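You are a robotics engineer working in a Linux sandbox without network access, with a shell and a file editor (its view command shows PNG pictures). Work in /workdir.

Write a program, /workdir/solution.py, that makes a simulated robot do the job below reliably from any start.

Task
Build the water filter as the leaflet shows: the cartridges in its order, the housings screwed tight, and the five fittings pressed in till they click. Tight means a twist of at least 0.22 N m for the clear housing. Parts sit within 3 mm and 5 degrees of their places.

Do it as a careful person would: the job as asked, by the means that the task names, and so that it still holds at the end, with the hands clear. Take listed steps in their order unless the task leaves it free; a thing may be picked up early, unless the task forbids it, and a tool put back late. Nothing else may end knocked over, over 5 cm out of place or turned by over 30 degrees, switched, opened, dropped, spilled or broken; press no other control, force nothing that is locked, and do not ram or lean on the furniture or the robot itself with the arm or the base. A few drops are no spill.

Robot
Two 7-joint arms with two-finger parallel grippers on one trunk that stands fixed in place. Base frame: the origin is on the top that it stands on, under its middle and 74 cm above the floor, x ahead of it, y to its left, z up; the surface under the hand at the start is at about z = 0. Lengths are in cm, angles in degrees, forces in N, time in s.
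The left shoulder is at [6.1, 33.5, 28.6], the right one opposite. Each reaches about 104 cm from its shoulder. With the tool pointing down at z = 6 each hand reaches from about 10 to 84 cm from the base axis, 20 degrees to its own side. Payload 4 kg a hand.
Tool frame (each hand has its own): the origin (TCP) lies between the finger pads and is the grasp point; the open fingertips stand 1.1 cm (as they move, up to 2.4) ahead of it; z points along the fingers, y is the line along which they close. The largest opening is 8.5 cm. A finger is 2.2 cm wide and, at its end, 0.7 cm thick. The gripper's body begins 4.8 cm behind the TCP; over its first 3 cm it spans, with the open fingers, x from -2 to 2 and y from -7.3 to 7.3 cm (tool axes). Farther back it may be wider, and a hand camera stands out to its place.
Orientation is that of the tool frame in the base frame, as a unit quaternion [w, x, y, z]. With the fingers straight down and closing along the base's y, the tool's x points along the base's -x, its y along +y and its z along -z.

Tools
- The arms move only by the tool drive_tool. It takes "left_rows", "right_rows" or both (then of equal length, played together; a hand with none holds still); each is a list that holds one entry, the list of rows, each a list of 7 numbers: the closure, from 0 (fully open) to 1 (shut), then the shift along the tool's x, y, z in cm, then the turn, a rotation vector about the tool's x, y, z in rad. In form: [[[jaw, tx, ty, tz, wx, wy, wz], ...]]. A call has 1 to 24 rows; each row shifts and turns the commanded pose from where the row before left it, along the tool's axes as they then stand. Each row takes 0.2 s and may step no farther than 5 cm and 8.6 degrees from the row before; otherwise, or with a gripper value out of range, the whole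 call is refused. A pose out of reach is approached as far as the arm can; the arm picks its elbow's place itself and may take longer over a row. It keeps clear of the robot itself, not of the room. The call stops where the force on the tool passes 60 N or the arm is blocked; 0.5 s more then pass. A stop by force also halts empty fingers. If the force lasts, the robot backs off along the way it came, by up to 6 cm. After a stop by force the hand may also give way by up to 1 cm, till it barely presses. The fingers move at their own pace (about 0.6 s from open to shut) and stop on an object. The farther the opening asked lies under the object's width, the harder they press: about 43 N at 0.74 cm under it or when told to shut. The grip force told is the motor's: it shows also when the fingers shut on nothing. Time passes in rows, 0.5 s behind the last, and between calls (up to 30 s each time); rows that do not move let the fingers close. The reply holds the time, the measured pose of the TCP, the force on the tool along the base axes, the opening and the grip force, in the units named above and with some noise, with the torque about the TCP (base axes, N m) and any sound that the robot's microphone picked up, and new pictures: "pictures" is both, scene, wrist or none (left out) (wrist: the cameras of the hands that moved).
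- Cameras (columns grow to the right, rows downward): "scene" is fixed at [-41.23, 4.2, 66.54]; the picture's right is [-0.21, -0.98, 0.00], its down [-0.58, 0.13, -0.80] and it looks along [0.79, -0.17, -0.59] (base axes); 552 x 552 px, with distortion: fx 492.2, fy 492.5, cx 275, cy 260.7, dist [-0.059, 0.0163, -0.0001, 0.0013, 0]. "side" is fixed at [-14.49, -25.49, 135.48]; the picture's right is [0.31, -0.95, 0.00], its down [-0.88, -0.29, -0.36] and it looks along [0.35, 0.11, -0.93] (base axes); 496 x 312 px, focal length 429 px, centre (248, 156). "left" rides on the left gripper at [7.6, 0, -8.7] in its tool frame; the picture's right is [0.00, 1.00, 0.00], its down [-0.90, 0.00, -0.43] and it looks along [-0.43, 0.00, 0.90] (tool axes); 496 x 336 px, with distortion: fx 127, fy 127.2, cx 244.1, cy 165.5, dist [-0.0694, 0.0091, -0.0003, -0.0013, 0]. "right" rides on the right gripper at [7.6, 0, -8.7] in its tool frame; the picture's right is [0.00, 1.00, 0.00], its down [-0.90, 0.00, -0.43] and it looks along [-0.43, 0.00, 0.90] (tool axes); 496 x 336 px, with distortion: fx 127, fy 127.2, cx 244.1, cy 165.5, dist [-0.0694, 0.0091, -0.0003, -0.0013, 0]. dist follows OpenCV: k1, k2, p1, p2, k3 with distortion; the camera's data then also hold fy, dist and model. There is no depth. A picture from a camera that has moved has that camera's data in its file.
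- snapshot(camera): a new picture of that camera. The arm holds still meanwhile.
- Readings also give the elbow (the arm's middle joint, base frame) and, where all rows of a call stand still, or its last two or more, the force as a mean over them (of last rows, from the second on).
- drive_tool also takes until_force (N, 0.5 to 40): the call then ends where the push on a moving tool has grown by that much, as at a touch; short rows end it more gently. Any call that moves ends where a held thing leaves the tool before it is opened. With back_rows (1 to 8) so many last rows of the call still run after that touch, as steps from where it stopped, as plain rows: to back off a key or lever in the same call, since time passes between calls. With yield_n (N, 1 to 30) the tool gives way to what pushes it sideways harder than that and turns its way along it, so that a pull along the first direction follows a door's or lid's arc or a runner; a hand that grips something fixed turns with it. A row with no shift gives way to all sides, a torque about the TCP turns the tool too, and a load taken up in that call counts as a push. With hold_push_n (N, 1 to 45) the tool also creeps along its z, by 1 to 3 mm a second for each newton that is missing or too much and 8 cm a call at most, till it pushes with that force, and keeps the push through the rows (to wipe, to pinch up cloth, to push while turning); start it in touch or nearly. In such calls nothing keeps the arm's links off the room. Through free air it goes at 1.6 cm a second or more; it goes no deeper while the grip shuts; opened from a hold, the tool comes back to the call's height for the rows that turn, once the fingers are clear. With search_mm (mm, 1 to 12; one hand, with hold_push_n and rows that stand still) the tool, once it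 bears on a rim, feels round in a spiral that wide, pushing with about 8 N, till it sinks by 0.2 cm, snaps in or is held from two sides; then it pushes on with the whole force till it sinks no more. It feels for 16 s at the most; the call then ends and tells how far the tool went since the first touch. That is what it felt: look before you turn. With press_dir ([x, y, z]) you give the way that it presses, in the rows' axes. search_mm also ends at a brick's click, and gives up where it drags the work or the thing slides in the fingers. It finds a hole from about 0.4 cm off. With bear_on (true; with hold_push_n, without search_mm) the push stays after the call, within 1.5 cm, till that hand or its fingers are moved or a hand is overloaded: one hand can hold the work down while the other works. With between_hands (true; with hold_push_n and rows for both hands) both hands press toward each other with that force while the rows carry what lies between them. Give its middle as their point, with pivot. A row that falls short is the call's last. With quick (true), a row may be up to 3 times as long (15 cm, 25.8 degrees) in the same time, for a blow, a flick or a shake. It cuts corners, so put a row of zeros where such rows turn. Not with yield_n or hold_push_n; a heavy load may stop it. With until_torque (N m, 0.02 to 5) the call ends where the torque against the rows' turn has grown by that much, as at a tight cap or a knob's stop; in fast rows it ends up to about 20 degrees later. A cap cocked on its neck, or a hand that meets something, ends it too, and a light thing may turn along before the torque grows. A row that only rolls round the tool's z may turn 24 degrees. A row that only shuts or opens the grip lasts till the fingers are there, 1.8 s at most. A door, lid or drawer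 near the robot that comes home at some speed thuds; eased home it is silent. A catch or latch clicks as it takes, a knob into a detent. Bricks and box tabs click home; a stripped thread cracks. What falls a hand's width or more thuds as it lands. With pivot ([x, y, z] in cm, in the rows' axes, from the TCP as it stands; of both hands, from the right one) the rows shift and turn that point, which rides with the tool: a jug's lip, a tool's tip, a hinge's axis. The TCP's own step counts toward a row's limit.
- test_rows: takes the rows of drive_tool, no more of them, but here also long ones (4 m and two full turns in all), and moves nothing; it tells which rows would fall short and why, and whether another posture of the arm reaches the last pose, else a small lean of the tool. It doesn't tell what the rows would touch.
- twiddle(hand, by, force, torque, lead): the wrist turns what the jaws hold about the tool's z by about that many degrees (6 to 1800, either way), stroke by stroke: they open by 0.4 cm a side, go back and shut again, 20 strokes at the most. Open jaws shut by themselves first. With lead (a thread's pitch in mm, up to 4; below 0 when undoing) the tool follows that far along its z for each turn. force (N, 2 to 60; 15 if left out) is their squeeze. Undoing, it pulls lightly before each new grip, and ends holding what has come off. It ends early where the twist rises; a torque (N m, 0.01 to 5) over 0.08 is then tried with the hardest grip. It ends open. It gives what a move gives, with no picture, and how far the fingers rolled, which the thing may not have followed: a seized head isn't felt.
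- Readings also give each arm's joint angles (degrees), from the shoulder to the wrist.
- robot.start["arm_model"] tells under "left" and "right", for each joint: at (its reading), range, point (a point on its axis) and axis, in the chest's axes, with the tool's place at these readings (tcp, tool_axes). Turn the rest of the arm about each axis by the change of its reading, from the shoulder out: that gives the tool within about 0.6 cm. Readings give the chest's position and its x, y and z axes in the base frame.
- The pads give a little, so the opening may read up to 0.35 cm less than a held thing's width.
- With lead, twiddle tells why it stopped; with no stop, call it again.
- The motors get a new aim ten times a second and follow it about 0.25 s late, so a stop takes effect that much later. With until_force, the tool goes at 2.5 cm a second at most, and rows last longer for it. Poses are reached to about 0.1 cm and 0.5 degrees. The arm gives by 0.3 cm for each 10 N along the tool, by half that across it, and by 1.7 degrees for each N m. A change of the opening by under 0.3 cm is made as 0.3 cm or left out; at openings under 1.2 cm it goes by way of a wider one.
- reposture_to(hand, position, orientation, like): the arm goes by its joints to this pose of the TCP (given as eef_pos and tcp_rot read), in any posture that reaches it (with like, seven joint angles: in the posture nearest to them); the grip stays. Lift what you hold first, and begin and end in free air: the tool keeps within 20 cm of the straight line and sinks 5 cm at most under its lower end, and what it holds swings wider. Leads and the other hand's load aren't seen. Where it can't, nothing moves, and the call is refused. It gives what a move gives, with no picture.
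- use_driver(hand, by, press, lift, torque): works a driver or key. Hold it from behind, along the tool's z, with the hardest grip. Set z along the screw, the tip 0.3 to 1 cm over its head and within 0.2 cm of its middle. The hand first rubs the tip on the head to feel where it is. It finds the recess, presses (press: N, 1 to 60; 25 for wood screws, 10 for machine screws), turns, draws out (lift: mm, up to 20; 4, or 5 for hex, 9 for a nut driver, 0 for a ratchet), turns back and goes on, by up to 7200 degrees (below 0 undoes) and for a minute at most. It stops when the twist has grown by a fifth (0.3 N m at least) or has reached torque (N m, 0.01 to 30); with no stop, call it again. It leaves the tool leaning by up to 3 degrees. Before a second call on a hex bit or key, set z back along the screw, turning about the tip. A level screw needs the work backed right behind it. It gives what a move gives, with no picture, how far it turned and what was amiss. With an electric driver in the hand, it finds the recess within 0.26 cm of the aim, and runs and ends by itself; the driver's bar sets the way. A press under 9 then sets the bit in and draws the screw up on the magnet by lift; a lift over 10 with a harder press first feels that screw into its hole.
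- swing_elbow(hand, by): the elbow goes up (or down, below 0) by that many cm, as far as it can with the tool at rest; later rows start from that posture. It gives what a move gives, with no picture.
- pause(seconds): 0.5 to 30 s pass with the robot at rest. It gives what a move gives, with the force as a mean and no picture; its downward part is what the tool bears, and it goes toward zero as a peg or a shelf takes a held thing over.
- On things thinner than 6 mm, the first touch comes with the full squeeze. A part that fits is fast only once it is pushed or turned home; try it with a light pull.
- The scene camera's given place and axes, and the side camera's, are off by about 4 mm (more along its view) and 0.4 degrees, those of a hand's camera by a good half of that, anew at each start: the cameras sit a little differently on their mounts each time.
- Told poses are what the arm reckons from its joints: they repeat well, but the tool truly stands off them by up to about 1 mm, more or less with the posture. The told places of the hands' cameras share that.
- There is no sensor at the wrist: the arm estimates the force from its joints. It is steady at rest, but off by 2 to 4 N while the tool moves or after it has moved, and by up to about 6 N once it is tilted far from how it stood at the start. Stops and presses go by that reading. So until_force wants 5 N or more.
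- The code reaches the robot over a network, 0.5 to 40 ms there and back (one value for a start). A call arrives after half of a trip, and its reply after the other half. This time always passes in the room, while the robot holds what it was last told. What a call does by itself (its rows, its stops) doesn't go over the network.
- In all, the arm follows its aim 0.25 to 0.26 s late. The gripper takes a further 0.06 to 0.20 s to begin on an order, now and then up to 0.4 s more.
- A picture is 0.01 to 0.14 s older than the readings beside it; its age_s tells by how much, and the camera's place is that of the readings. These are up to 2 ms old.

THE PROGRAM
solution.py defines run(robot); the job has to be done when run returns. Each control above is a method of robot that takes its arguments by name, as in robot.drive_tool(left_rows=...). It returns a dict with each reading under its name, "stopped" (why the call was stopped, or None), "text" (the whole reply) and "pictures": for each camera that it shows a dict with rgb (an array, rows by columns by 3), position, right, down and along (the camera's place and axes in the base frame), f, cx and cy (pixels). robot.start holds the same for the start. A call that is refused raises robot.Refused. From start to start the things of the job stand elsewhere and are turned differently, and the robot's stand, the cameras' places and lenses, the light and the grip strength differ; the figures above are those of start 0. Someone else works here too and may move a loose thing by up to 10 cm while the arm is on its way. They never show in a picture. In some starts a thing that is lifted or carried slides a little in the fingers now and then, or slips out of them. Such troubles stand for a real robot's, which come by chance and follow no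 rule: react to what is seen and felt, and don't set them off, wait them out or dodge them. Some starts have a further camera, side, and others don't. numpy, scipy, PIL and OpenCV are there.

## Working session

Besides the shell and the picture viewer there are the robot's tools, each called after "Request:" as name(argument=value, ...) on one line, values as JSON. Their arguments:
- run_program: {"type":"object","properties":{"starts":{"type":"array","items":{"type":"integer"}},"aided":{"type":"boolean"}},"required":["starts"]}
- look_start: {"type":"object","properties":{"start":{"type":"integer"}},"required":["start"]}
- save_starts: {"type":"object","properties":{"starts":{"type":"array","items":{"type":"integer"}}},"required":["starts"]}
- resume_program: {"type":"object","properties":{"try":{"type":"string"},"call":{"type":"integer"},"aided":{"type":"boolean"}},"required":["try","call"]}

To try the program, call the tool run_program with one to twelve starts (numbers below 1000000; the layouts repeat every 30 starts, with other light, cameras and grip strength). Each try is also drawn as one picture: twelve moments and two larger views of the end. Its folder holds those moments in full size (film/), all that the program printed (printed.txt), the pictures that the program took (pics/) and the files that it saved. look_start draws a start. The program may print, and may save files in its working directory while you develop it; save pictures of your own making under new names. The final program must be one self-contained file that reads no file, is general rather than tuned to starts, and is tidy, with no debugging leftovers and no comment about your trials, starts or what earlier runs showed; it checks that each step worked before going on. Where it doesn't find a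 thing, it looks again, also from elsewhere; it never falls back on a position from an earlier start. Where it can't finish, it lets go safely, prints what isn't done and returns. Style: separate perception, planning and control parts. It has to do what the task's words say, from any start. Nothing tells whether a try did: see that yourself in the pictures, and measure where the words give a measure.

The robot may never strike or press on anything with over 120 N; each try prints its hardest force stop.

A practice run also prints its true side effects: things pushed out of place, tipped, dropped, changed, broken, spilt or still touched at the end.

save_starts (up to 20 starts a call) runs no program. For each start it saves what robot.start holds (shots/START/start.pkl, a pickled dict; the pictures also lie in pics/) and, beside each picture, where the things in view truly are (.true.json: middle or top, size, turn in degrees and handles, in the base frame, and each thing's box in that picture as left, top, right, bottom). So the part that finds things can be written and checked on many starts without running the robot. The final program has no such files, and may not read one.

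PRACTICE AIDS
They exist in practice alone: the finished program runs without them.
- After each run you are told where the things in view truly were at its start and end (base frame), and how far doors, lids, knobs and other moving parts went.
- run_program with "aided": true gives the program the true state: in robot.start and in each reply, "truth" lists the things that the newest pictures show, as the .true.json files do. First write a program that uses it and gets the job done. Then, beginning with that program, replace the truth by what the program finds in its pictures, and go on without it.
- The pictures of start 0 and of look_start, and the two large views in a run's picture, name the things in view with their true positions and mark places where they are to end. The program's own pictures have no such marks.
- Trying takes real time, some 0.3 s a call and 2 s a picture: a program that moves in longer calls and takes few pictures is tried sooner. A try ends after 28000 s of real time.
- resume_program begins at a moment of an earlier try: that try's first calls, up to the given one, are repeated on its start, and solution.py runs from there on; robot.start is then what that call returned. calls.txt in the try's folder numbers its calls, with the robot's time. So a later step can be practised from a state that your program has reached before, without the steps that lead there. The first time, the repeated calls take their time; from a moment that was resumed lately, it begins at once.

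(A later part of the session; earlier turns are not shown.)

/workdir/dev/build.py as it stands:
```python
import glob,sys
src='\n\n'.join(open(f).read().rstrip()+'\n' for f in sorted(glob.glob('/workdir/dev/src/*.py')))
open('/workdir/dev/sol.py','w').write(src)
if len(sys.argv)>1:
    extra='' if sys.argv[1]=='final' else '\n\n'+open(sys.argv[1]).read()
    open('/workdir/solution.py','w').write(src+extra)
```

Request:
run_program(starts=[0,2])

```text
start 0: the program ran to its end; ended at 3 s after 1 calls; force stops 0; side effects: none; picture: runs/022_start0/film.png
truly, at the start (base frame, cm): red seal middle [23.8, 14.5, 1.9], turned -37.0 degrees; core tube middle [10.1, 3.0, 5.6], turned -28.0 degrees; white cartridge middle [14.6, 24.6, 3.6], turned 178.0 degrees; grey collar middle [26.6, -25.9, 0.6], turned -165.0 degrees; red seal middle [31.0, 9.1, 1.9], turned -37.0 degrees; core tube middle [12.5, 7.6, 5.6], turned -28.0 degrees; black cartridge middle [3.8, -12.0, 3.6], turned -74.0 degrees; grey collar middle [36.0, -50.5, 0.6], turned 177.0 degrees; red seal middle [38.2, 3.8, 1.9], turned -37.0 degrees; core tube middle [15.0, 12.2, 5.6], turned -28.0 degrees; orange cartridge middle [24.1, 26.3, 3.6], turned 155.0 degrees; grey collar middle [41.9, -46.9, 0.6], turned 145.0 degrees; clear housing middle [55.1, -37.0, 2.9], turned -141.0 degrees; clear housing middle [30.1, -37.5, 2.9], turned -3.0 degrees; clear housing middle [65.2, -41.7, 2.9], turned -169.0 degrees; pressure gauge middle [21.1, -19.4, 1.8], turned -1.0 degrees
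truly, at the end (base frame, cm): red seal middle [23.8, 14.5, 1.9], turned -37.0 degrees; core tube middle [10.1, 3.0, 5.6], turned -28.0 degrees; white cartridge middle [14.6, 24.6, 3.6], turned 178.0 degrees; grey collar middle [26.6, -25.9, 0.6], turned -165.0 degrees; red seal middle [31.0, 9.1, 1.9], turned -37.0 degrees; core tube middle [12.5, 7.6, 5.6], turned -28.0 degrees; black cartridge middle [3.8, -12.0, 3.6], turned -74.0 degrees; grey collar middle [36.0, -50.5, 0.6], turned 177.0 degrees; red seal middle [38.2, 3.8, 1.9], turned -37.0 degrees; core tube middle [15.0, 12.2, 5.6], turned -28.0 degrees; orange cartridge middle [24.1, 26.3, 3.6], turned 155.0 degrees; grey collar middle [41.9, -46.9, 0.6], turned 145.0 degrees; clear housing middle [55.1, -37.0, 2.9], turned -141.0 degrees; clear housing middle [30.1, -37.5, 2.9], turned -3.0 degrees; clear housing middle [65.2, -41.7, 2.9], turned -169.0 degrees; pressure gauge middle [21.1, -19.4, 1.8], turned -1.0 degrees
y(scout.calibrate_cameras())
                 ~~~~~~~~~~~~~~~~~~~~~~~^^
  File "solution.py", line 1895, in calibrate_cameras
    views += self.glance(target, 22, (hand,), yaw=yaw)
             ~~~~~~~~~~~^^^^^^^^^^^^^^^^^^^^^^^^^^^^^^
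  File "solution.py", line 1876, in glance
    return [self.pilot.look(target, distance, hands, **wishes)]
            ~~~~~~~~~~~~~~~^^^^^^^^^^^^^^^^^^^^^^^^^^^^^^^^^^^
  File "solution.py", line 1854, in look
    return self.view(hand)
           ~~~~~~~~~^^^^^^
  File "solution.py", line 1859, in view
    return self.rig.view(hand, load=load)
           ~~~~~~~~~~~~~^^^^^^^^^^^^^^^^^
TypeError: install.<locals>.v() got an unexpected keyword argument 'load'

start 2: the program ran to its end; ended at 15 s after 4 calls; force stops 0; side effects: none; picture: runs/022_start2/film.png
truly, at the start (base frame, cm): red seal middle [36.3, 41.8, 1.9], turned -90.0 degrees; core tube middle [17.4, 47.4, 5.6], turned -98.0 degrees; white cartridge middle [9.5, 41.8, 3.6], turned 107.0 degrees; grey collar middle [14.9, -11.0, 0.6], turned 119.0 degrees; red seal middle [36.4, 32.8, 1.9], turned -90.0 degrees; core tube middle [22.5, 46.7, 5.6], turned -98.0 degrees; black cartridge middle [5.9, 19.9, 3.6], turned -108.0 degrees; grey collar middle [45.8, -5.6, 0.6], turned 17.0 degrees; red seal middle [36.5, 23.9, 1.9], turned -90.0 degrees; core tube middle [27.7, 46.0, 5.6], turned -98.0 degrees; orange cartridge middle [42.2, 49.7, 3.6], turned 72.0 degrees; grey collar middle [-0.7, 11.5, 0.6], turned 30.0 degrees; clear housing middle [4.2, -16.5, 2.9], turned -149.0 degrees; clear housing middle [44.3, -19.8, 2.9], turned -71.0 degrees; clear housing middle [17.1, -32.2, 2.9], turned 98.0 degrees; pressure gauge middle [45.2, 11.6, 1.8], turned -123.0 degrees
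truly, at the end (base frame, cm): red seal middle [36.3, 41.8, 1.9], turned -90.0 degrees; core tube middle [17.4, 47.4, 5.6], turned -98.0 degrees; white cartridge middle [9.5, 41.8, 3.6], turned 107.0 degrees; grey collar middle [14.9, -11.0, 0.6], turned 119.0 degrees; red seal middle [36.4, 32.8, 1.9], turned -90.0 degrees; core tube middle [22.5, 46.7, 5.6], turned -98.0 degrees; black cartridge middle [5.9, 19.9, 3.6], turned -108.0 degrees; grey collar middle [45.8, -5.6, 0.6], turned 17.0 degrees; red seal middle [36.5, 23.9, 1.9], turned -90.0 degrees; core tube middle [27.7, 46.0, 5.6], turned -98.0 degrees; orange cartridge middle [42.2, 49.7, 3.6], turned 72.0 degrees; grey collar middle [-0.7, 11.5, 0.6], turned 30.0 degrees; clear housing middle [4.2, -16.5, 2.9], turned -149.0 degrees; clear housing middle [44.3, -19.8, 2.9], turned -71.0 degrees; clear housing middle [17.1, -32.2, 2.9], turned 98.0 degrees; pressure gauge middle [45.2, 11.6, 1.8], turned -123.0 degrees
y(scout.calibrate_cameras())
                 ~~~~~~~~~~~~~~~~~~~~~~~^^
  File "solution.py", line 1895, in calibrate_cameras
    views += self.glance(target, 22, (hand,), yaw=yaw)
             ~~~~~~~~~~~^^^^^^^^^^^^^^^^^^^^^^^^^^^^^^
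  File "solution.py", line 1876, in glance
    return [self.pilot.look(target, distance, hands, **wishes)]
            ~~~~~~~~~~~~~~~^^^^^^^^^^^^^^^^^^^^^^^^^^^^^^^^^^^
  File "solution.py", line 1854, in look
    return self.view(hand)
           ~~~~~~~~~^^^^^^
  File "solution.py", line 1859, in view
    return self.rig.view(hand, load=load)
           ~~~~~~~~~~~~~^^^^^^^^^^^^^^^^^
TypeError: install.<locals>.v() got an unexpected keyword argument 'load'
```

```bash
cd /workdir/dev; ls; wc -l src/*; cat devlog.py; cat x_job.py; cat opts.json; cat build.py
```

```text
__pycache__
build.py
cal.pkl
devlog.py
fake.py
geo.py
kin0.py
kin1.py
manif.pkl
mech.py
mount0r.pkl
opts.json
pf.py
rect.py
sol.py
src
t1.py
t10.py
t11.py
t12.py
t13.py
t14.py
t15.py
t16.py
t17.py
t18.py
t2.py
t3.py
t4.py
t5.py
t6.py
t7.py
t8.py
t9.py
t_null.py
tv.py
worlds
x_job.py
x_small.py
x_survey.py
xl.py
   120 src/a_common.py
   238 src/b_models.py
   152 src/c_robot.py
   470 src/d_perception.py
   241 src/e_motion.py
   142 src/f_world.py
   252 src/fg_grips.py
    99 src/g_rig.py
   132 src/h_pilot.py
   137 src/i_scout.py
   417 src/j_builder.py
    29 src/k_run.py
  2429 total
"""development wrapper: logs calls, stores raw views"""
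import pickle,time,os,numpy as np
np.set_printoptions(precision=2,suppress=True,linewidth=200)
def install(G,tag=''):
    Rig,Pilot,View=G['Rig'],G['Pilot'],G['View']
    log=open('log.txt','w')
    def L(*a): print(*a,file=log,flush=True)
    G['LOG']=L
    S={'n':0,'pic':0}
    call=Rig.call
    def c(self,control,**k):
        r=call(self,control,**k); S['n']+=1
        if control!='snapshot':
            h=k.get('hand') or ('left' if 'left_rows' in k else 'right')
            extra=[l for l in r['text'].split('\n') if not l.startswith(('left','right','chest','t:','truth'))]
            opt={a:b for a,b in k.items() if not a.endswith('rows') and a not in('hand',)}
            L(f"  #{S['n']} {control[:5]} {h[0]} n{len(k.get(h+'_rows',[[]])[0])} {opt or ''} t{r['t']:.0f} p{r[h+'_eef_pos']} F{r[h+'_force']} M{r[h+'_wrist_torque'][2]} w{r[h+'_gripper_width']} q{np.round(r[h+'_joint angles']).astype(int).tolist()}",' | '.join(extra)[:200], 'STOP '+r['stopped'][:90] if r['stopped'] else '')
        return r
    Rig.call=c
    view=Rig.view
    os.makedirs('views',exist_ok=True)
    def v(self,camera,picture=None):
        picture=picture or self.call('snapshot',camera=camera)['pictures'][camera]
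        out=view(self,camera,picture); out.n=S['pic']
        pickle.dump(dict(picture={k:x for k,x in picture.items()},state={k:x for k,x in self.state.items() if k.startswith(('left','right'))},camera=camera,mount=self.mounts.get(camera,np.eye(4)),bench=self.bench.astype(np.float32),call=S['n']),open(f"views/{S['pic']:03d}.pkl",'wb'))
        L(f"  #{S['n']} view {S['pic']} {camera} eye {out.eye}"); S['pic']+=1
        return out
    Rig.view=v
    fol=Pilot.follow
    def f(self,hand,path,opening=None):
        fol(self,hand,path,opening)
        L(f"     path cost {path.cost:.1f} rows {len(path.poses)-1} miss {self.rig.miss(hand,path.poses[-1]):.2f} qerr {np.degrees(np.abs(self.rig.joints(hand)-path.joints).max()):.1f} swivel {np.degrees(self.rig.arms[hand].swivel(self.rig.joints(hand))):.0f} cpu {time.process_time():.0f}")
    Pilot.follow=f
    for name in ('raise_elbow','clear_other','go_aside','reposture'):
        def w(self,*a,_f=getattr(Pilot,name),_n=name):
            L('   remedy',_n,a[0]); return _f(self,*a)
        setattr(Pilot,name,w)
    return S

def pack(world,seats,rig,n):
    return dict(n=n,state={k:v for k,v in rig.state.items() if k not in('pictures','truth')},mounts=rig.mounts,bench=rig.bench,asked=rig.asked,clicks=rig.clicks,
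        world={k:v for k,v in vars(world).items() if k!='things'},things=[(t.kind,t.at,t.built) for t in world.things],
        seats=[(s.kind,s.place,s.name,None if s.thing is None else world.things.index(s.thing),s.done) for s in seats])
def unpack(G,c):
    w=G['World'](c['world']['manifold']); vars(w).update(c['world']); w.things=[G['Thing'](*t) for t in c['things']]
    return w,[G['Seat'](k,p,n,None if i is None else w.things[i],d) for k,p,n,i,d in c['seats']]
def job(G,robot,run):
    """runs the job with logs and checkpoints; resumes from the checkpoint that matches robot.start"""
    import glob,json,traceback,builtins
    S=install(G); L=G['LOG']; opts=json.load(open('/workdir/dev/opts.json'))
    G['print']=lambda *a:(L('PRINT',*a),builtins.print(f"[{S['n']}]",*a) if opts.get('loud') or str(a[0]).startswith(('Stop','The f')) else None)
    os.makedirs('ckpt',exist_ok=True); B=G['Builder']; inst=B.install; seats_in_order=G['seats_in_order']; box={}
    def sio(order): box['seats']=seats_in_order(order); return box['seats']
    G['seats_in_order']=sio
    class Enough(Exception): pass
    def install_(self,seat):
        k=box['seats'].index(seat); self.rig.call('pause',seconds=0.5); st=self.rig.state
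        pickle.dump(pack(self.world,box['seats'],self.rig,S['n']),open(f"ckpt/{k:02d}_{st['t']:.1f}_{st['left_eef_pos'][0]:.1f}.pkl",'wb'))
        L(f"SEAT {k} {seat.name} call {S['n']} t {st['t']:.0f} cpu {time.process_time():.0f}")
        if k>=opts.get('stop',99): raise Enough()
        if k not in opts.get('skip',[]): inst(self,seat)
    B.install=install_
    try:
        if robot.start['t']<1: return run(robot)
        st=robot.start; f=sorted(glob.glob(f"/workdir/runs/*/ckpt/*_{st['t']:.1f}_{st['left_eef_pos'][0]:.1f}.pkl"))[0]
        c=pickle.load(open(f,'rb')); S['n']=c['n']; L('resumed',f)
        robot.start.update({k:c['state'][k] for k in('arm_model','chest position')})
        rig=G['Rig'](robot); rig.mounts,rig.bench,rig.asked,rig.clicks=c['mounts'],c['bench'],c['asked'],c['clicks']
        world,seats=unpack(G,c); box['seats']=seats; pilot=G['Pilot'](rig,world); scout=G['Scout'](rig,pilot,world); b=B(rig,pilot,scout,world)
        k0=int(os.path.basename(f)[:2])
        for seat in seats[k0:]: b.install(seat)
        G['print']('The filter is built (resumed)')
    except Enough: pass
    except Exception: L(traceback.format_exc()); builtins.print(traceback.format_exc()[-700:])
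import sys; sys.path.insert(0,'/workdir/dev')
import devlog
_run=run
def run(robot):
    devlog.job(globals(),robot,_run)
{"stop":6,"loud":1}
import glob,sys,re
src='\n\n'.join(open(f).read().rstrip()+'\n' for f in sorted(glob.glob('/workdir/dev/src/*.py')))
clean=''.join(l for l in src.splitlines(True) if '#DBG' not in l)
open('/workdir/dev/sol.py','w').write(src+'\n\ndef LOG(*a): print(*a)\n')
if len(sys.argv)>1:
    open('/workdir/solution.py','w').write(clean if sys.argv[1]=='final' else src+'\n\n'+open(sys.argv[1]).read())
```

```bash
cd /workdir/dev; cat src/a_common.py src/b_models.py src/c_robot.py
```

```text
"""Builds the water filter as its leaflet shows.

The file has five parts: geometry, the models of the things, perception, planning and control.
Lengths are in cm, angles in radians unless a name says otherwise, poses are 4 x 4 matrices.
"""
import os

os.environ.setdefault("OMP_NUM_THREADS", "1")
os.environ.setdefault("OPENBLAS_NUM_THREADS", "1")

from dataclasses import dataclass, replace
from functools import lru_cache
from itertools import permutations

import cv2
import numpy as np
from scipy.spatial.distance import cdist
from scipy.spatial.transform import Rotation

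cv2.setNumThreads(1)

# ======================================================================================
# Geometry
# ======================================================================================

EX, EY, EZ = np.eye(3)
DEG = np.pi / 180
DOWN = np.diag([-1.0, 1.0, -1.0])
HANDS = ("left", "right")


def norm(v):
    return np.linalg.norm(v, axis=-1)


def unit(v):
    return v / np.maximum(norm(v), 1e-9)[..., None]


def dot(a, b):
    return (a * b).sum(-1)


def wrap(angle):
    return (angle + np.pi) % (2 * np.pi) - np.pi


def heading(v):
    return np.arctan2(v[..., 1], v[..., 0])


def direction(angle):
    return np.stack([np.cos(angle), np.sin(angle), np.zeros_like(angle)], -1)


def about(axis, angle):
    """Rotation matrices about one unit axis by one angle or an array of them."""
    x, y, z = axis
    k = np.array([[0, -z, y], [z, 0, -x], [-y, x, 0.0]])
    angle = np.asarray(angle, float)[..., None, None]
    return np.eye(3) + np.sin(angle) * k + (1 - np.cos(angle)) * (k @ k)


def from_rotvec(v):
    v = np.asarray(v, float)
    return Rotation.from_rotvec(v.reshape(-1, 3)).as_matrix().reshape(v.shape[:-1] + (3, 3))


def to_rotvec(r):
    return Rotation.from_matrix(r.reshape(-1, 3, 3)).as_rotvec().reshape(r.shape[:-2] + (3,))


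def swing(a, b):
    """The smallest rotation that takes the direction a to the direction b."""
    axis = np.cross(a, b)
    return from_rotvec(unit(axis) * np.arctan2(norm(axis), dot(a, b))[..., None])


def pose(position=(0.0, 0.0, 0.0), rotation=np.eye(3)):
    position = np.asarray(position, float)
    out = np.zeros(np.broadcast_shapes(position.shape[:-1], rotation.shape[:-2]) + (4, 4))
    out[..., :3, :3], out[..., :3, 3], out[..., 3, 3] = rotation, position, 1
    return out


def inverse(t):
    r = np.swapaxes(t[..., :3, :3], -1, -2)
    return pose(-(r @ t[..., :3, 3:])[..., 0], r)


def apply(t, points):
    """Points of a frame in its parent; for a stack of poses, one set of points per pose."""
    points = np.asarray(points, float)
    if points.ndim == 1:
        return t[..., :3, :3] @ points + t[..., :3, 3]
    return points @ np.swapaxes(t[..., :3, :3], -1, -2) + t[..., None, :3, 3]


def shifted(t, by):
    return pose(t[..., :3, 3] + by, t[..., :3, :3])


def turned(t, rotation, point):
    """The pose t after a rotation (in the parent's axes) about a point."""
    arm = (t[..., :3, 3] - point)[..., None]
    return pose((rotation @ arm)[..., 0] + point, rotation @ t[..., :3, :3])


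def spun(angle):
    return pose(rotation=about(EZ, angle))


def lean(t):
    """The angle between a frame's z axis and the vertical."""
    return np.arccos(np.clip(t[..., 2, 2], -1, 1))


def grid(*axes):
    """All combinations of the values given, one array for each argument."""
    return [a.ravel() for a in np.meshgrid(*axes, indexing="ij")]
# ======================================================================================
# Models of the things
# ======================================================================================

# Looks: hue (colour minus its mean, over its brightness) and the range of brightness, the bench being 1.
LOOKS = {
    "none": ((0, 0, 0), 0.45, 1.3),
    "red": ((0.9, -0.45, -0.45), 0.3, 2.5),
    "green": ((-0.25, 0.45, -0.2), 0.3, 2.5),
    "blue": ((-0.45, -0.08, 0.53), 0.3, 2.5),
    "sky": ((-0.4, 0.02, 0.38), 0.3, 2.5),
    "orange": ((0.55, 0.02, -0.57), 0.3, 2.5),
    "wood": ((0.38, 0.0, -0.38), 0.3, 2.5),
    "white": ((0, 0, 0), 1.35, 3.0),
    "pale": ((0, 0, 0), 0.6, 3.0),
    "grey": ((0, 0, 0), 0.95, 1.7),
    "dim": ((0, 0, 0), 0.3, 0.95),
    "soot": ((0, 0, 0), 0.3, 0.85),
    "black": ((0, 0, 0), 0.0, 0.55),
    "chrome": ((0, 0, 0), 0.0, 3.0),
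    "steel": ((0, 0, 0), 0.9, 3.0),
}
LOOK = {name: i for i, name in enumerate(LOOKS)}
HUE = np.array([look[0] for look in LOOKS.values()], float)
BRIGHTNESS = np.array([look[1:] for look in LOOKS.values()])


@dataclass
class Drum:
    """A cylinder from a to b, perhaps bored, with the looks of its side, its ends and its bore."""
    a: np.ndarray
    b: np.ndarray
    radius: float
    side: str
    ends: str = None
    bore: float = 0.0
    inside: str = None


def drum(z0, z1, radius, *looks, at=(0, 0), **more):
    return Drum(np.r_[at, z0], np.r_[at, z1], radius, *looks, **more)


def pipe(points, radius, look):
    points = np.asarray(points, float)
    slack = 0.04 * unit(points[1:] - points[:-1])
    return [Drum(a - s, b + s, radius, look) for a, b, s in zip(points[:-1], points[1:], slack)]


def placed(drums, at):
    return [replace(d, a=apply(at, d.a), b=apply(at, d.b)) for d in drums]


class Shape:
    """A body made of drums. It tells what a ray sees and where its edges lie."""

    def __init__(self, drums):
        self.drums = drums
        self.a = np.array([d.a for d in drums], float)
        span = np.array([d.b for d in drums]) - self.a
        self.length, self.axis = norm(span), unit(span)
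        self.radius = np.array([d.radius for d in drums])
        self.bore = np.array([d.bore for d in drums])
        self.looks = np.array([[LOOK[n or d.side] for n in (d.side, d.inside, d.ends, d.ends)] for d in drums])
        across = unit(np.cross(self.axis, np.where(np.abs(self.axis[:, 1:2]) < 0.9, EY, EZ)))
        self.frames = np.stack([across, np.cross(self.axis, across), self.axis], -1)
        self.hull = np.concatenate([self._rim(i, z, self.radius[i], 16)[0]
                                    for i in range(len(drums)) for z in (0, self.length[i])])
        self.middle = (self.hull.min(0) + self.hull.max(0)) / 2

    def _rim(self, i, z, radius, count):
        angle = (np.arange(count) + 0.5) * 2 * np.pi / count
        axes = self.frames[i].T
        return self.a[i] + (radius * direction(angle) + z * EZ) @ axes, direction(angle + np.pi / 2) @ axes

    def balls(self):
        """Balls along the drums' axes that roughly fill the shape: rows of x, y, z and radius."""
        counts = np.maximum(np.round(self.length / self.radius), 1).astype(int)
        return np.array([[*(d.a + (k + 0.5) / n * (d.b - d.a)), d.radius]
                         for d, n in zip(self.drums, counts) for k in range(n)])

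    def girth(self, z):
        """The radius round the shape's own z axis at these heights."""
        central = (norm(self.a[:, :2]) < 0.01) & (self.axis[:, 2] > 0.99)
        along = z[..., None] - self.a[:, 2]
        return (self.radius * (central & (along > 0) & (along < self.length))).max(-1)

    def cast(self, eye, rays):
        """The look and the distance of the first surface that each ray meets."""
        o = np.einsum("mi,mij->mj", eye - self.a, self.frames)
        d = np.einsum("ni,mij->nmj", rays, self.frames)
        a, b = dot(d[..., :2], d[..., :2]) + 1e-12, dot(d[..., :2], o[:, :2])
        hits = []
        for radius, sign in ((self.radius - 0.01, -1), (self.bore + 0.01, 1)):
            root = b * b - a * (dot(o[:, :2], o[:, :2]) - radius ** 2)
            t = (-b + sign * np.sqrt(np.abs(root))) / a
            z = o[:, 2] + t * d[..., 2]
            hits.append(np.where((root > 0) & (radius > 0.02) & (z > 0) & (z < self.length), t, np.inf))
        for z in (0.0, self.length):
            t = (z - o[:, 2]) / np.where(np.abs(d[..., 2]) < 1e-9, 1e-9, d[..., 2])
            r = norm(o[:, :2] + t[..., None] * d[..., :2])
            hits.append(np.where((r >= self.bore) & (r < self.radius), t, np.inf))
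        hits = np.stack(hits, -1).reshape(len(rays), self.looks.size)
        hits[hits < 0] = np.inf
        first = hits.argmin(1)
        distance = hits[np.arange(len(rays)), first]
        return np.where(np.isfinite(distance), self.looks.ravel()[first], 0), distance

    def edges(self, eye, spacing):
        """Points on the edges seen from the eye, their normals, and the looks behind and ahead of them."""
        pieces = []
        for i, length in enumerate(self.length):
            if length > 0.1 or self.bore[i] == 0:
                for z, radius in zip(*grid((0, length) if length > 0.1 else (length,),
                                           sorted({self.radius[i], self.bore[i]} - {0}))):
                    pieces.append(self._rim(i, z, radius, max(10, int(2 * np.pi * radius / spacing))))
            local = (eye - self.a[i]) @ self.frames[i]
            if norm(local[:2]) > self.radius[i] and length > 0.3:
                count = max(1, int(length / spacing))
                half = np.arccos(self.radius[i] / norm(local[:2]))
                angle, z = grid(heading(local) + np.array([-half, half]), (np.arange(count) + 0.5) / count)
                points = self.radius[i] * direction(angle) + np.outer(z * length, EZ)
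                pieces.append((self.a[i] + points @ self.frames[i].T, np.tile(self.axis[i], (len(z), 1))))
        points, tangents = (np.concatenate(p) for p in zip(*pieces))
        seen = self.cast(eye, unit(points - eye))[1] > norm(points - eye) - 0.12
        points, normals = points[seen], unit(np.cross(tangents, points - eye)[seen])
        behind, ahead = (self.cast(eye, unit(points + side * 0.13 * normals - eye))[0] for side in (-1, 1))
        keep = behind != ahead
        return points[keep], normals[keep], behind[keep], ahead[keep]


def cartridge_shape(side, ends):
    return Shape([drum(0, 7.2, 1.92, side, ends, bore=0.78, inside="black" if ends == "soot" else "dim")])


def tap_shape():
    bend = [(2.2 - 2.2 * np.cos(a), 0, 11.5 + 1.5 * np.sin(a)) for a in np.linspace(0, np.pi, 5)]
    return Shape([drum(0, 1.2, 0.48, "chrome"), drum(1.2, 3.6, 1.1, "chrome")]
                 + pipe([(0, 0, 3.6)] + bend + [(4.4, 0, 10.4)], 0.35, "steel"))


SHAPES = {
    "tube": Shape([drum(0, 8.8, 0.68, "sky", bore=0.42, inside="black")]),
    "seal": Shape(pipe(2.75 * direction(np.arange(17) * np.pi / 8) + 0.25 * EZ, 0.25, "red")),
    "white": cartridge_shape("pale", "white"),
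    "black": cartridge_shape("black", "soot"),
    "orange": cartridge_shape("orange", "orange"),
    "collar": Shape([drum(0, 1.2, 1.52, "dim", "grey", bore=0.74, inside="black")]),
    "housing": Shape([drum(0, 1.2, 2.83, "blue", bore=2.72), drum(9.0, 9.4, 2.83, "blue"),
                      drum(9.4, 11.0, 1.7, "blue")]),
    "plug": Shape([drum(0, 1.2, 0.48, "red"), drum(1.2, 2.6, 0.92, "red")]),
    "gauge": Shape([drum(0, 1.2, 0.5, "orange"), drum(1.2, 1.9, 0.85, "orange"), drum(1.9, 3.55, 1.8, "black"),
                    drum(3.55, 3.6, 1.6, "white")]),
    "connector": Shape([drum(0, 1.2, 0.48, "blue"), drum(1.2, 2.8, 1.08, "blue"), drum(2.8, 4.75, 0.7, "blue")]),
    "knob": Shape([drum(0, 1.2, 0.5, "green"), drum(1.2, 2.0, 0.8, "green"), drum(2.0, 3.0, 1.55, "green")]),
    "tap": tap_shape(),
}

BULKS = {**SHAPES, "housing": Shape([drum(0, 9.4, 2.83, "blue"), drum(9.4, 11.0, 1.7, "blue")])}
KIT = {"housing": 3, "tube": 3, "seal": 3, "orange": 1, "black": 1, "white": 1, "gauge": 1, "knob": 1, "plug": 1,
       "connector": 1, "tap": 1, "collar": 3}

# The ways in which each part can rest, as its tilt and its roll about its own axis in degrees.
UPRIGHT, LYING, HEAD_DOWN = (0, 0), (90, 0), (180, 0)
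RESTS = {
    "tube": [UPRIGHT, LYING], "seal": [UPRIGHT], "collar": [UPRIGHT, LYING],
    "white": [UPRIGHT, LYING], "black": [UPRIGHT, LYING], "orange": [UPRIGHT, LYING],
    "housing": [UPRIGHT, LYING, HEAD_DOWN], "plug": [UPRIGHT, LYING, HEAD_DOWN],
    "gauge": [UPRIGHT, (56, 0), LYING, HEAD_DOWN], "connector": [LYING, UPRIGHT, HEAD_DOWN],
    "knob": [UPRIGHT, (60, 0), LYING, HEAD_DOWN], "tap": [(94.5, 90), (94.5, -90)],
}
CARTRIDGES = ("white", "black", "orange")
STANDING = ("tube", "seal", "collar", *CARTRIDGES)


def rest_pose(kind, rest):
    """The part resting on the bench, with its middle over the origin."""
    shape, rotation = SHAPES[kind], about(EY, rest[0] * DEG) @ about(EZ, rest[1] * DEG)
    middle = rotation @ shape.middle
    return pose((-middle[0], -middle[1], -(shape.hull @ rotation[2]).min() + 0.02 * (rest[0] % 180 > 0)), rotation)


# The manifold's frame: its middle socket, x toward the tap's end, y toward the leaflet.
PLATE_TOP, PORT_TOP, SOCKET_TOP, PIN_TOP = 2.8, 4.2, 4.4, 4.8
SOCKETS = [(-8.8, 0.0), (0.0, 0.0), (8.8, 0.0)]
PORTS = {"gauge": (-15.8, 1.9), "connector": (-15.8, -3.5), "plug": (4.4, -5.4),
         "tap": (15.8, 1.8), "knob": (15.8, -3.8)}
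PORT_LOOKS = {"gauge": "black", "connector": "blue", "plug": "red", "tap": "none", "knob": "green"}
PLATE_LOW, PLATE_HIGH = np.array([-19.0, -7.0, 0.0]), np.array([19.0, 4.6, PLATE_TOP])
CARTRIDGE_TOP, TUBE_TOP = 10.0, 11.6


def port_drums(name, at=(0, 0)):
    return [drum(PLATE_TOP, PORT_TOP, 1.0, PORT_LOOKS[name], at=at, bore=0.52, inside="black")]


def socket_drums(at=(0, 0)):
    return [drum(PLATE_TOP, SOCKET_TOP, 2.4, "none", at=at, bore=2.11, inside="soot"),
            drum(PLATE_TOP, PLATE_TOP + 0.01, 2.11, "soot", at=at),
            drum(PLATE_TOP, PIN_TOP, 0.36, "soot", "white", at=at)]


MANIFOLD = Shape(sum([port_drums(*port) for port in PORTS.items()] + [socket_drums(at) for at in SOCKETS], []))
SOCKET = Shape(socket_drums())
TUBE_END = Shape([drum(CARTRIDGE_TOP, TUBE_TOP, 0.68, "sky", bore=0.42, inside="black")])


@dataclass
class Fitting:
    """How a part goes in: what it has to meet, and the heights of its foot and of the fingertips."""
    mouth: Shape
    entry: float
    release: float
    home: float
    fingers: float


FITS = {
    "seal": Fitting(SOCKET, PIN_TOP, SOCKET_TOP + 0.05, PLATE_TOP, SOCKET_TOP),
    "tube": Fitting(SOCKET, PIN_TOP, PLATE_TOP, PLATE_TOP, PIN_TOP),
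    "collar": Fitting(TUBE_END, TUBE_TOP, CARTRIDGE_TOP, CARTRIDGE_TOP, CARTRIDGE_TOP + 0.15),
    "housing": Fitting(None, TUBE_TOP, 4.1, 3.3, 12.9),
    **{name: Fitting(TUBE_END, TUBE_TOP, PLATE_TOP, PLATE_TOP, PIN_TOP + 0.5) for name in CARTRIDGES},
    **{name: Fitting(Shape(port_drums(name)), PORT_TOP, 3.55, 3.0, PORT_TOP + 0.1) for name in PORTS},
}

# Parts that aren't round: how many equal ways they have to face, and the mark that shows how they do
# (its feature, its height, the radii between which it lies and its direction on the part).
FACES = {"gauge": 1, "knob": 5, "tap": 1}
FACE_MARKS = {"gauge": ("needle", 3.6, (0.45, 1.15), -135 * DEG), "knob": ("green", 2.5, (1.25, 1.8), 90 * DEG)}

# The bench in the manifold's frame. The leaflet's frame lies at the middle of its lower edge.
BENCH_LOW, BENCH_HIGH = np.array([-59.0, -36.0]), np.array([59.0, 45.0])
WALL_BACK, WALL_RIGHT = 45.0, 63.5
RACKS = {"seal": np.array([24.6, 6.2, 1.6]), "spare": np.array([26.0, 5.6, 2.2]), "tube": np.array([15.0, 4.4, 1.2])}
PEGS = Shape([drum(1.2, 3.6, 0.35, "wood", at=(x, 0)) for x in (-5.2, 0, 5.2)])
LEAFLET_WIDTH, LEAFLET_HEIGHT = 42.0, 29.7
LEAFLET_USUAL, LEAFLET_LEAN = pose((-2.5, 25.5, 0)), pose(rotation=about(EX, -30 * DEG))
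# The hand, in the tool's frame. Bodies are sets of balls: rows of x, y, z, radius.
FULL_OPENING, PAD_LENGTH, PAD_HALF_WIDTH = 8.5, 3.75, 1.1
CAMERA_AT = np.array([7.6, 0.0, -8.7])


def tip_reach(opening):
    """How far the fingertips stand ahead of the TCP."""
    return np.sqrt(5.7 ** 2 - (3.7 - (FULL_OPENING - opening) / 2) ** 2) - 3.24


def balls(xs, ys, zs, radius):
    points = np.stack(grid(xs, ys, zs), -1)
    return np.c_[points, np.full(len(points), radius)]


def strut(a, b, count, xs, radius):
    return np.concatenate([balls(xs, [y], [z], radius) for y, z in np.linspace(a, b, count)])


def finger_balls(opening):
    face, tip = opening / 2, tip_reach(opening)
    knee, heel = (face + 0.77, tip - 4.45), (face + 2.57, tip - 5.1)
    crank = (1 - opening / FULL_OPENING) * 0.8 - 0.12
    knuckle = (3.06 + 3.17 * np.cos(crank), -8.35 + 3.17 * np.sin(crank))
    one = np.concatenate([
        balls([-0.75, 0, 0.75], [face + 0.36], tip - np.array([0.36, 1.1, 1.85]), 0.36),
        balls([-1.1, 1.1], [face, face + 0.7], [tip], 0.0),
        balls([-0.65, 0.65], [face + 0.68], tip - np.array([2.5, 3.4]), 0.68),
        strut(knee, heel, 3, [-1.25, 0, 1.25], 0.72),
        strut(heel, knuckle, 5, [-1.25, 0, 1.25], 0.72)[3:],
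        strut((1.32, -7.75), knee, 6, [-1.25, 1.25], 0.7)[4:-2]])
    return np.concatenate([one, one * [1, -1, 1, 1]])


PALM = np.concatenate([
    balls([0], [-1, 1], [-6.7], 1.95), balls([0], [-2.6, 0, 2.6], [-8.3], 2.1),
    balls([-1.9, 1.9], [-1.2, 1.2], [-10.7], 1.9), balls([0], [0], [-12.2, -14.5], 4.0),
    balls([-4.4], [-1.3, 1.3], [-9.5, -11.0], 1.5), balls([6.6], [-3.0, 0, 3.0], [-15.6], 2.4)])
CAMERA_BODY = np.array([[8.4, 0, -10.1, 2.1], [5.5, 0, -11.8, 1.2]])


def hand_balls(opening):
    return np.concatenate([finger_balls(opening), PALM, CAMERA_BODY])


def moved(t, body):
    points = apply(t, body[:, :3])
    return np.concatenate([points, np.broadcast_to(body[:, 3:], points.shape[:-1] + (1,))], -1)


MAST_FOOT = np.concatenate([
    np.c_[2.9 * direction(np.arange(10) * np.pi / 5) + 2.2 * EZ, np.full(10, 2.6)], balls([0], [0], [6], 3.0),
    balls(np.linspace(-9.8, 6.5, 11), [-1.5, 1.5], [9.8], 1.4)])
MAST_POLE = np.concatenate([np.c_[np.linspace((0.5, 0, 12), (-18, 0, 78), 24), np.full(24, 2.4)],
                            balls([-13], [-4.5, 4.5], [82], 6.0)])


class Arm:
    """Kinematics of one arm. All methods take stacks of joint vectors or poses."""

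    LINKS = ((1, 0.0, 6.0), (2, 0.2, 5.2), (2, 0.38, 4.9), (2, 0.56, 4.9), (2, 0.76, 5.0), (3, 0.0, 6.6),
             (4, 0.28, 4.9), (4, 0.5, 4.4), (4, 0.73, 4.3), (5, 0.0, 5.6), (6, 0.2, 4.2), (6, 0.34, 4.0),
             (6, 0.46, 4.0))

    def __init__(self, model, chest):
        self.limits = np.radians(model["range"])
        self.points, self.axes = np.array(model["point"]) + chest, unit(np.array(model["axis"]))
        self.tool = pose(np.array(model["tcp"]) + chest,
                         Rotation.from_matrix(np.array(model["tool_axes"]).T).as_matrix())
        for i in range(6, -1, -1):
            back = about(self.axes[i], -np.radians(model["at"][i]))
            self.points[i:] = (self.points[i:] - self.points[i]) @ back.T + self.points[i]
            self.axes[i:] = self.axes[i:] @ back.T
            self.tool = turned(self.tool, back, self.points[i])
        self.shoulder = self.points[1]
        self.upper, self.fore, self.hand = np.diff(np.r_[self.points[1::2, 2], self.tool[2, 3]])
        self.column = balls(self.points[:1, 0], self.points[:1, 1], np.arange(1, 30, 3.5), 5.2)
        self.radii = np.array([link[2] for link in self.LINKS])

    def _chain(self, q):
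        rotation, shift = np.eye(3), np.zeros(3)
        points, axes = [], []
        for i in range(7):
            points.append(np.broadcast_to(rotation @ self.points[i] + shift, q.shape[:-1] + (3,)))
            rotation = rotation @ about(self.axes[i], q[..., i])
            shift = points[-1] - rotation @ self.points[i]
            axes.append(rotation @ self.axes[i])
        return np.stack(points, -2), np.stack(axes, -2), pose(shift, rotation) @ self.tool

    def forward(self, q):
        return self._chain(q)[2]

    def link_balls(self, q):
        points, _, tool = self._chain(q)
        stops = [points[..., 1, :], points[..., 3, :], points[..., 5, :], tool[..., :3, 3]]
        centres = np.stack([stops[(j - 1) // 2] * (1 - f) + stops[(j + 1) // 2] * f for j, f, _ in self.LINKS], -2)
        return np.concatenate([centres, np.broadcast_to(self.radii[:, None], centres.shape[:-1] + (1,))], -1)

    def body(self, q, opening):
        return np.concatenate([self.link_balls(q), moved(self.forward(q), hand_balls(opening))], -2)

    def follow(self, q, target, rounds=2):
        """The joints that reach the target with the least motion, as the robot picks them, and the miss."""
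        for _ in range(rounds):
            points, axes, tool = self._chain(q)
            e = target[..., :3, :3] @ np.swapaxes(tool[..., :3, :3], -1, -2)
            error = np.concatenate([(target - tool)[..., :3, 3] / 30,
                                    (e[..., [2, 0, 1], [1, 2, 0]] - e[..., [1, 2, 0], [2, 0, 1]]) / 2], -1)
            jt = np.concatenate([np.cross(axes, tool[..., None, :3, 3] - points) / 30, axes], -1)
            gram = np.swapaxes(jt, -1, -2) @ jt + 1e-3 * np.eye(6)
            q = q + (jt @ np.linalg.solve(gram, error[..., None]))[..., 0]
        return q, norm(error) * 30

    def wrist(self, tool):
        return tool[..., :3, 3] - self.hand * tool[..., :3, 2]

    def _elbow_axes(self, wrist):
        line = unit(wrist - self.shoulder)
        up = unit(EZ - line * line[..., 2:])
        return line, up, np.cross(up, line)

    def swivel(self, q):
        """How far the elbow is swung from its highest place about the line from shoulder to wrist."""
        points = self._chain(q)[0]
        _, up, side = self._elbow_axes(points[..., 5, :])
        elbow = points[..., 3, :] - self.shoulder
        return np.arctan2(dot(elbow, side), dot(elbow, up))

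    def solve(self, tool, swivel, back_shoulder=False, back_wrist=False):
        """Joints for a tool pose and a swivel, good to a degree or two."""
        def angles(m, flip):
            a = np.stack([np.arctan2(m[..., 1, 2], m[..., 0, 2]), np.arccos(np.clip(m[..., 2, 2], -1, 1)),
                          np.arctan2(m[..., 2, 1], -m[..., 2, 0])], -1)
            return a * [1, -1, 1] + [np.pi, 0, np.pi] if flip else a

        wrist = self.wrist(tool)
        line, up, side = self._elbow_axes(wrist)
        bend = np.arccos(np.clip((norm(wrist - self.shoulder) ** 2 - self.upper ** 2 - self.fore ** 2)
                                 / (2 * self.upper * self.fore), -1, 1))
        out = np.cos(swivel)[..., None] * up + np.sin(swivel)[..., None] * side
        rise = np.arctan2(self.fore * np.sin(bend), self.upper + self.fore * np.cos(bend))[..., None]
        z, y = np.cos(rise) * line + np.sin(rise) * out, np.cross(out, line)
        upper = np.stack([np.cross(y, z), y, z], -1)
        rest = np.swapaxes(upper @ about(EY, bend), -1, -2) @ tool[..., :3, :3] @ self.tool[:3, :3].T
        q = np.concatenate([angles(upper, back_shoulder), np.broadcast_to(bend, z.shape[:-1])[..., None],
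                            angles(rest, back_wrist)], -1)
        return wrap(q * np.sign(self.axes.sum(1)))

    def spare(self, q):
        """The least angle left to a joint's limit; the stretched elbow counts as a limit too."""
        room = np.minimum(q - self.limits[:, 0], self.limits[:, 1] - q)
        return np.minimum(room.min(-1), q[..., 3] - 14 * DEG)
```

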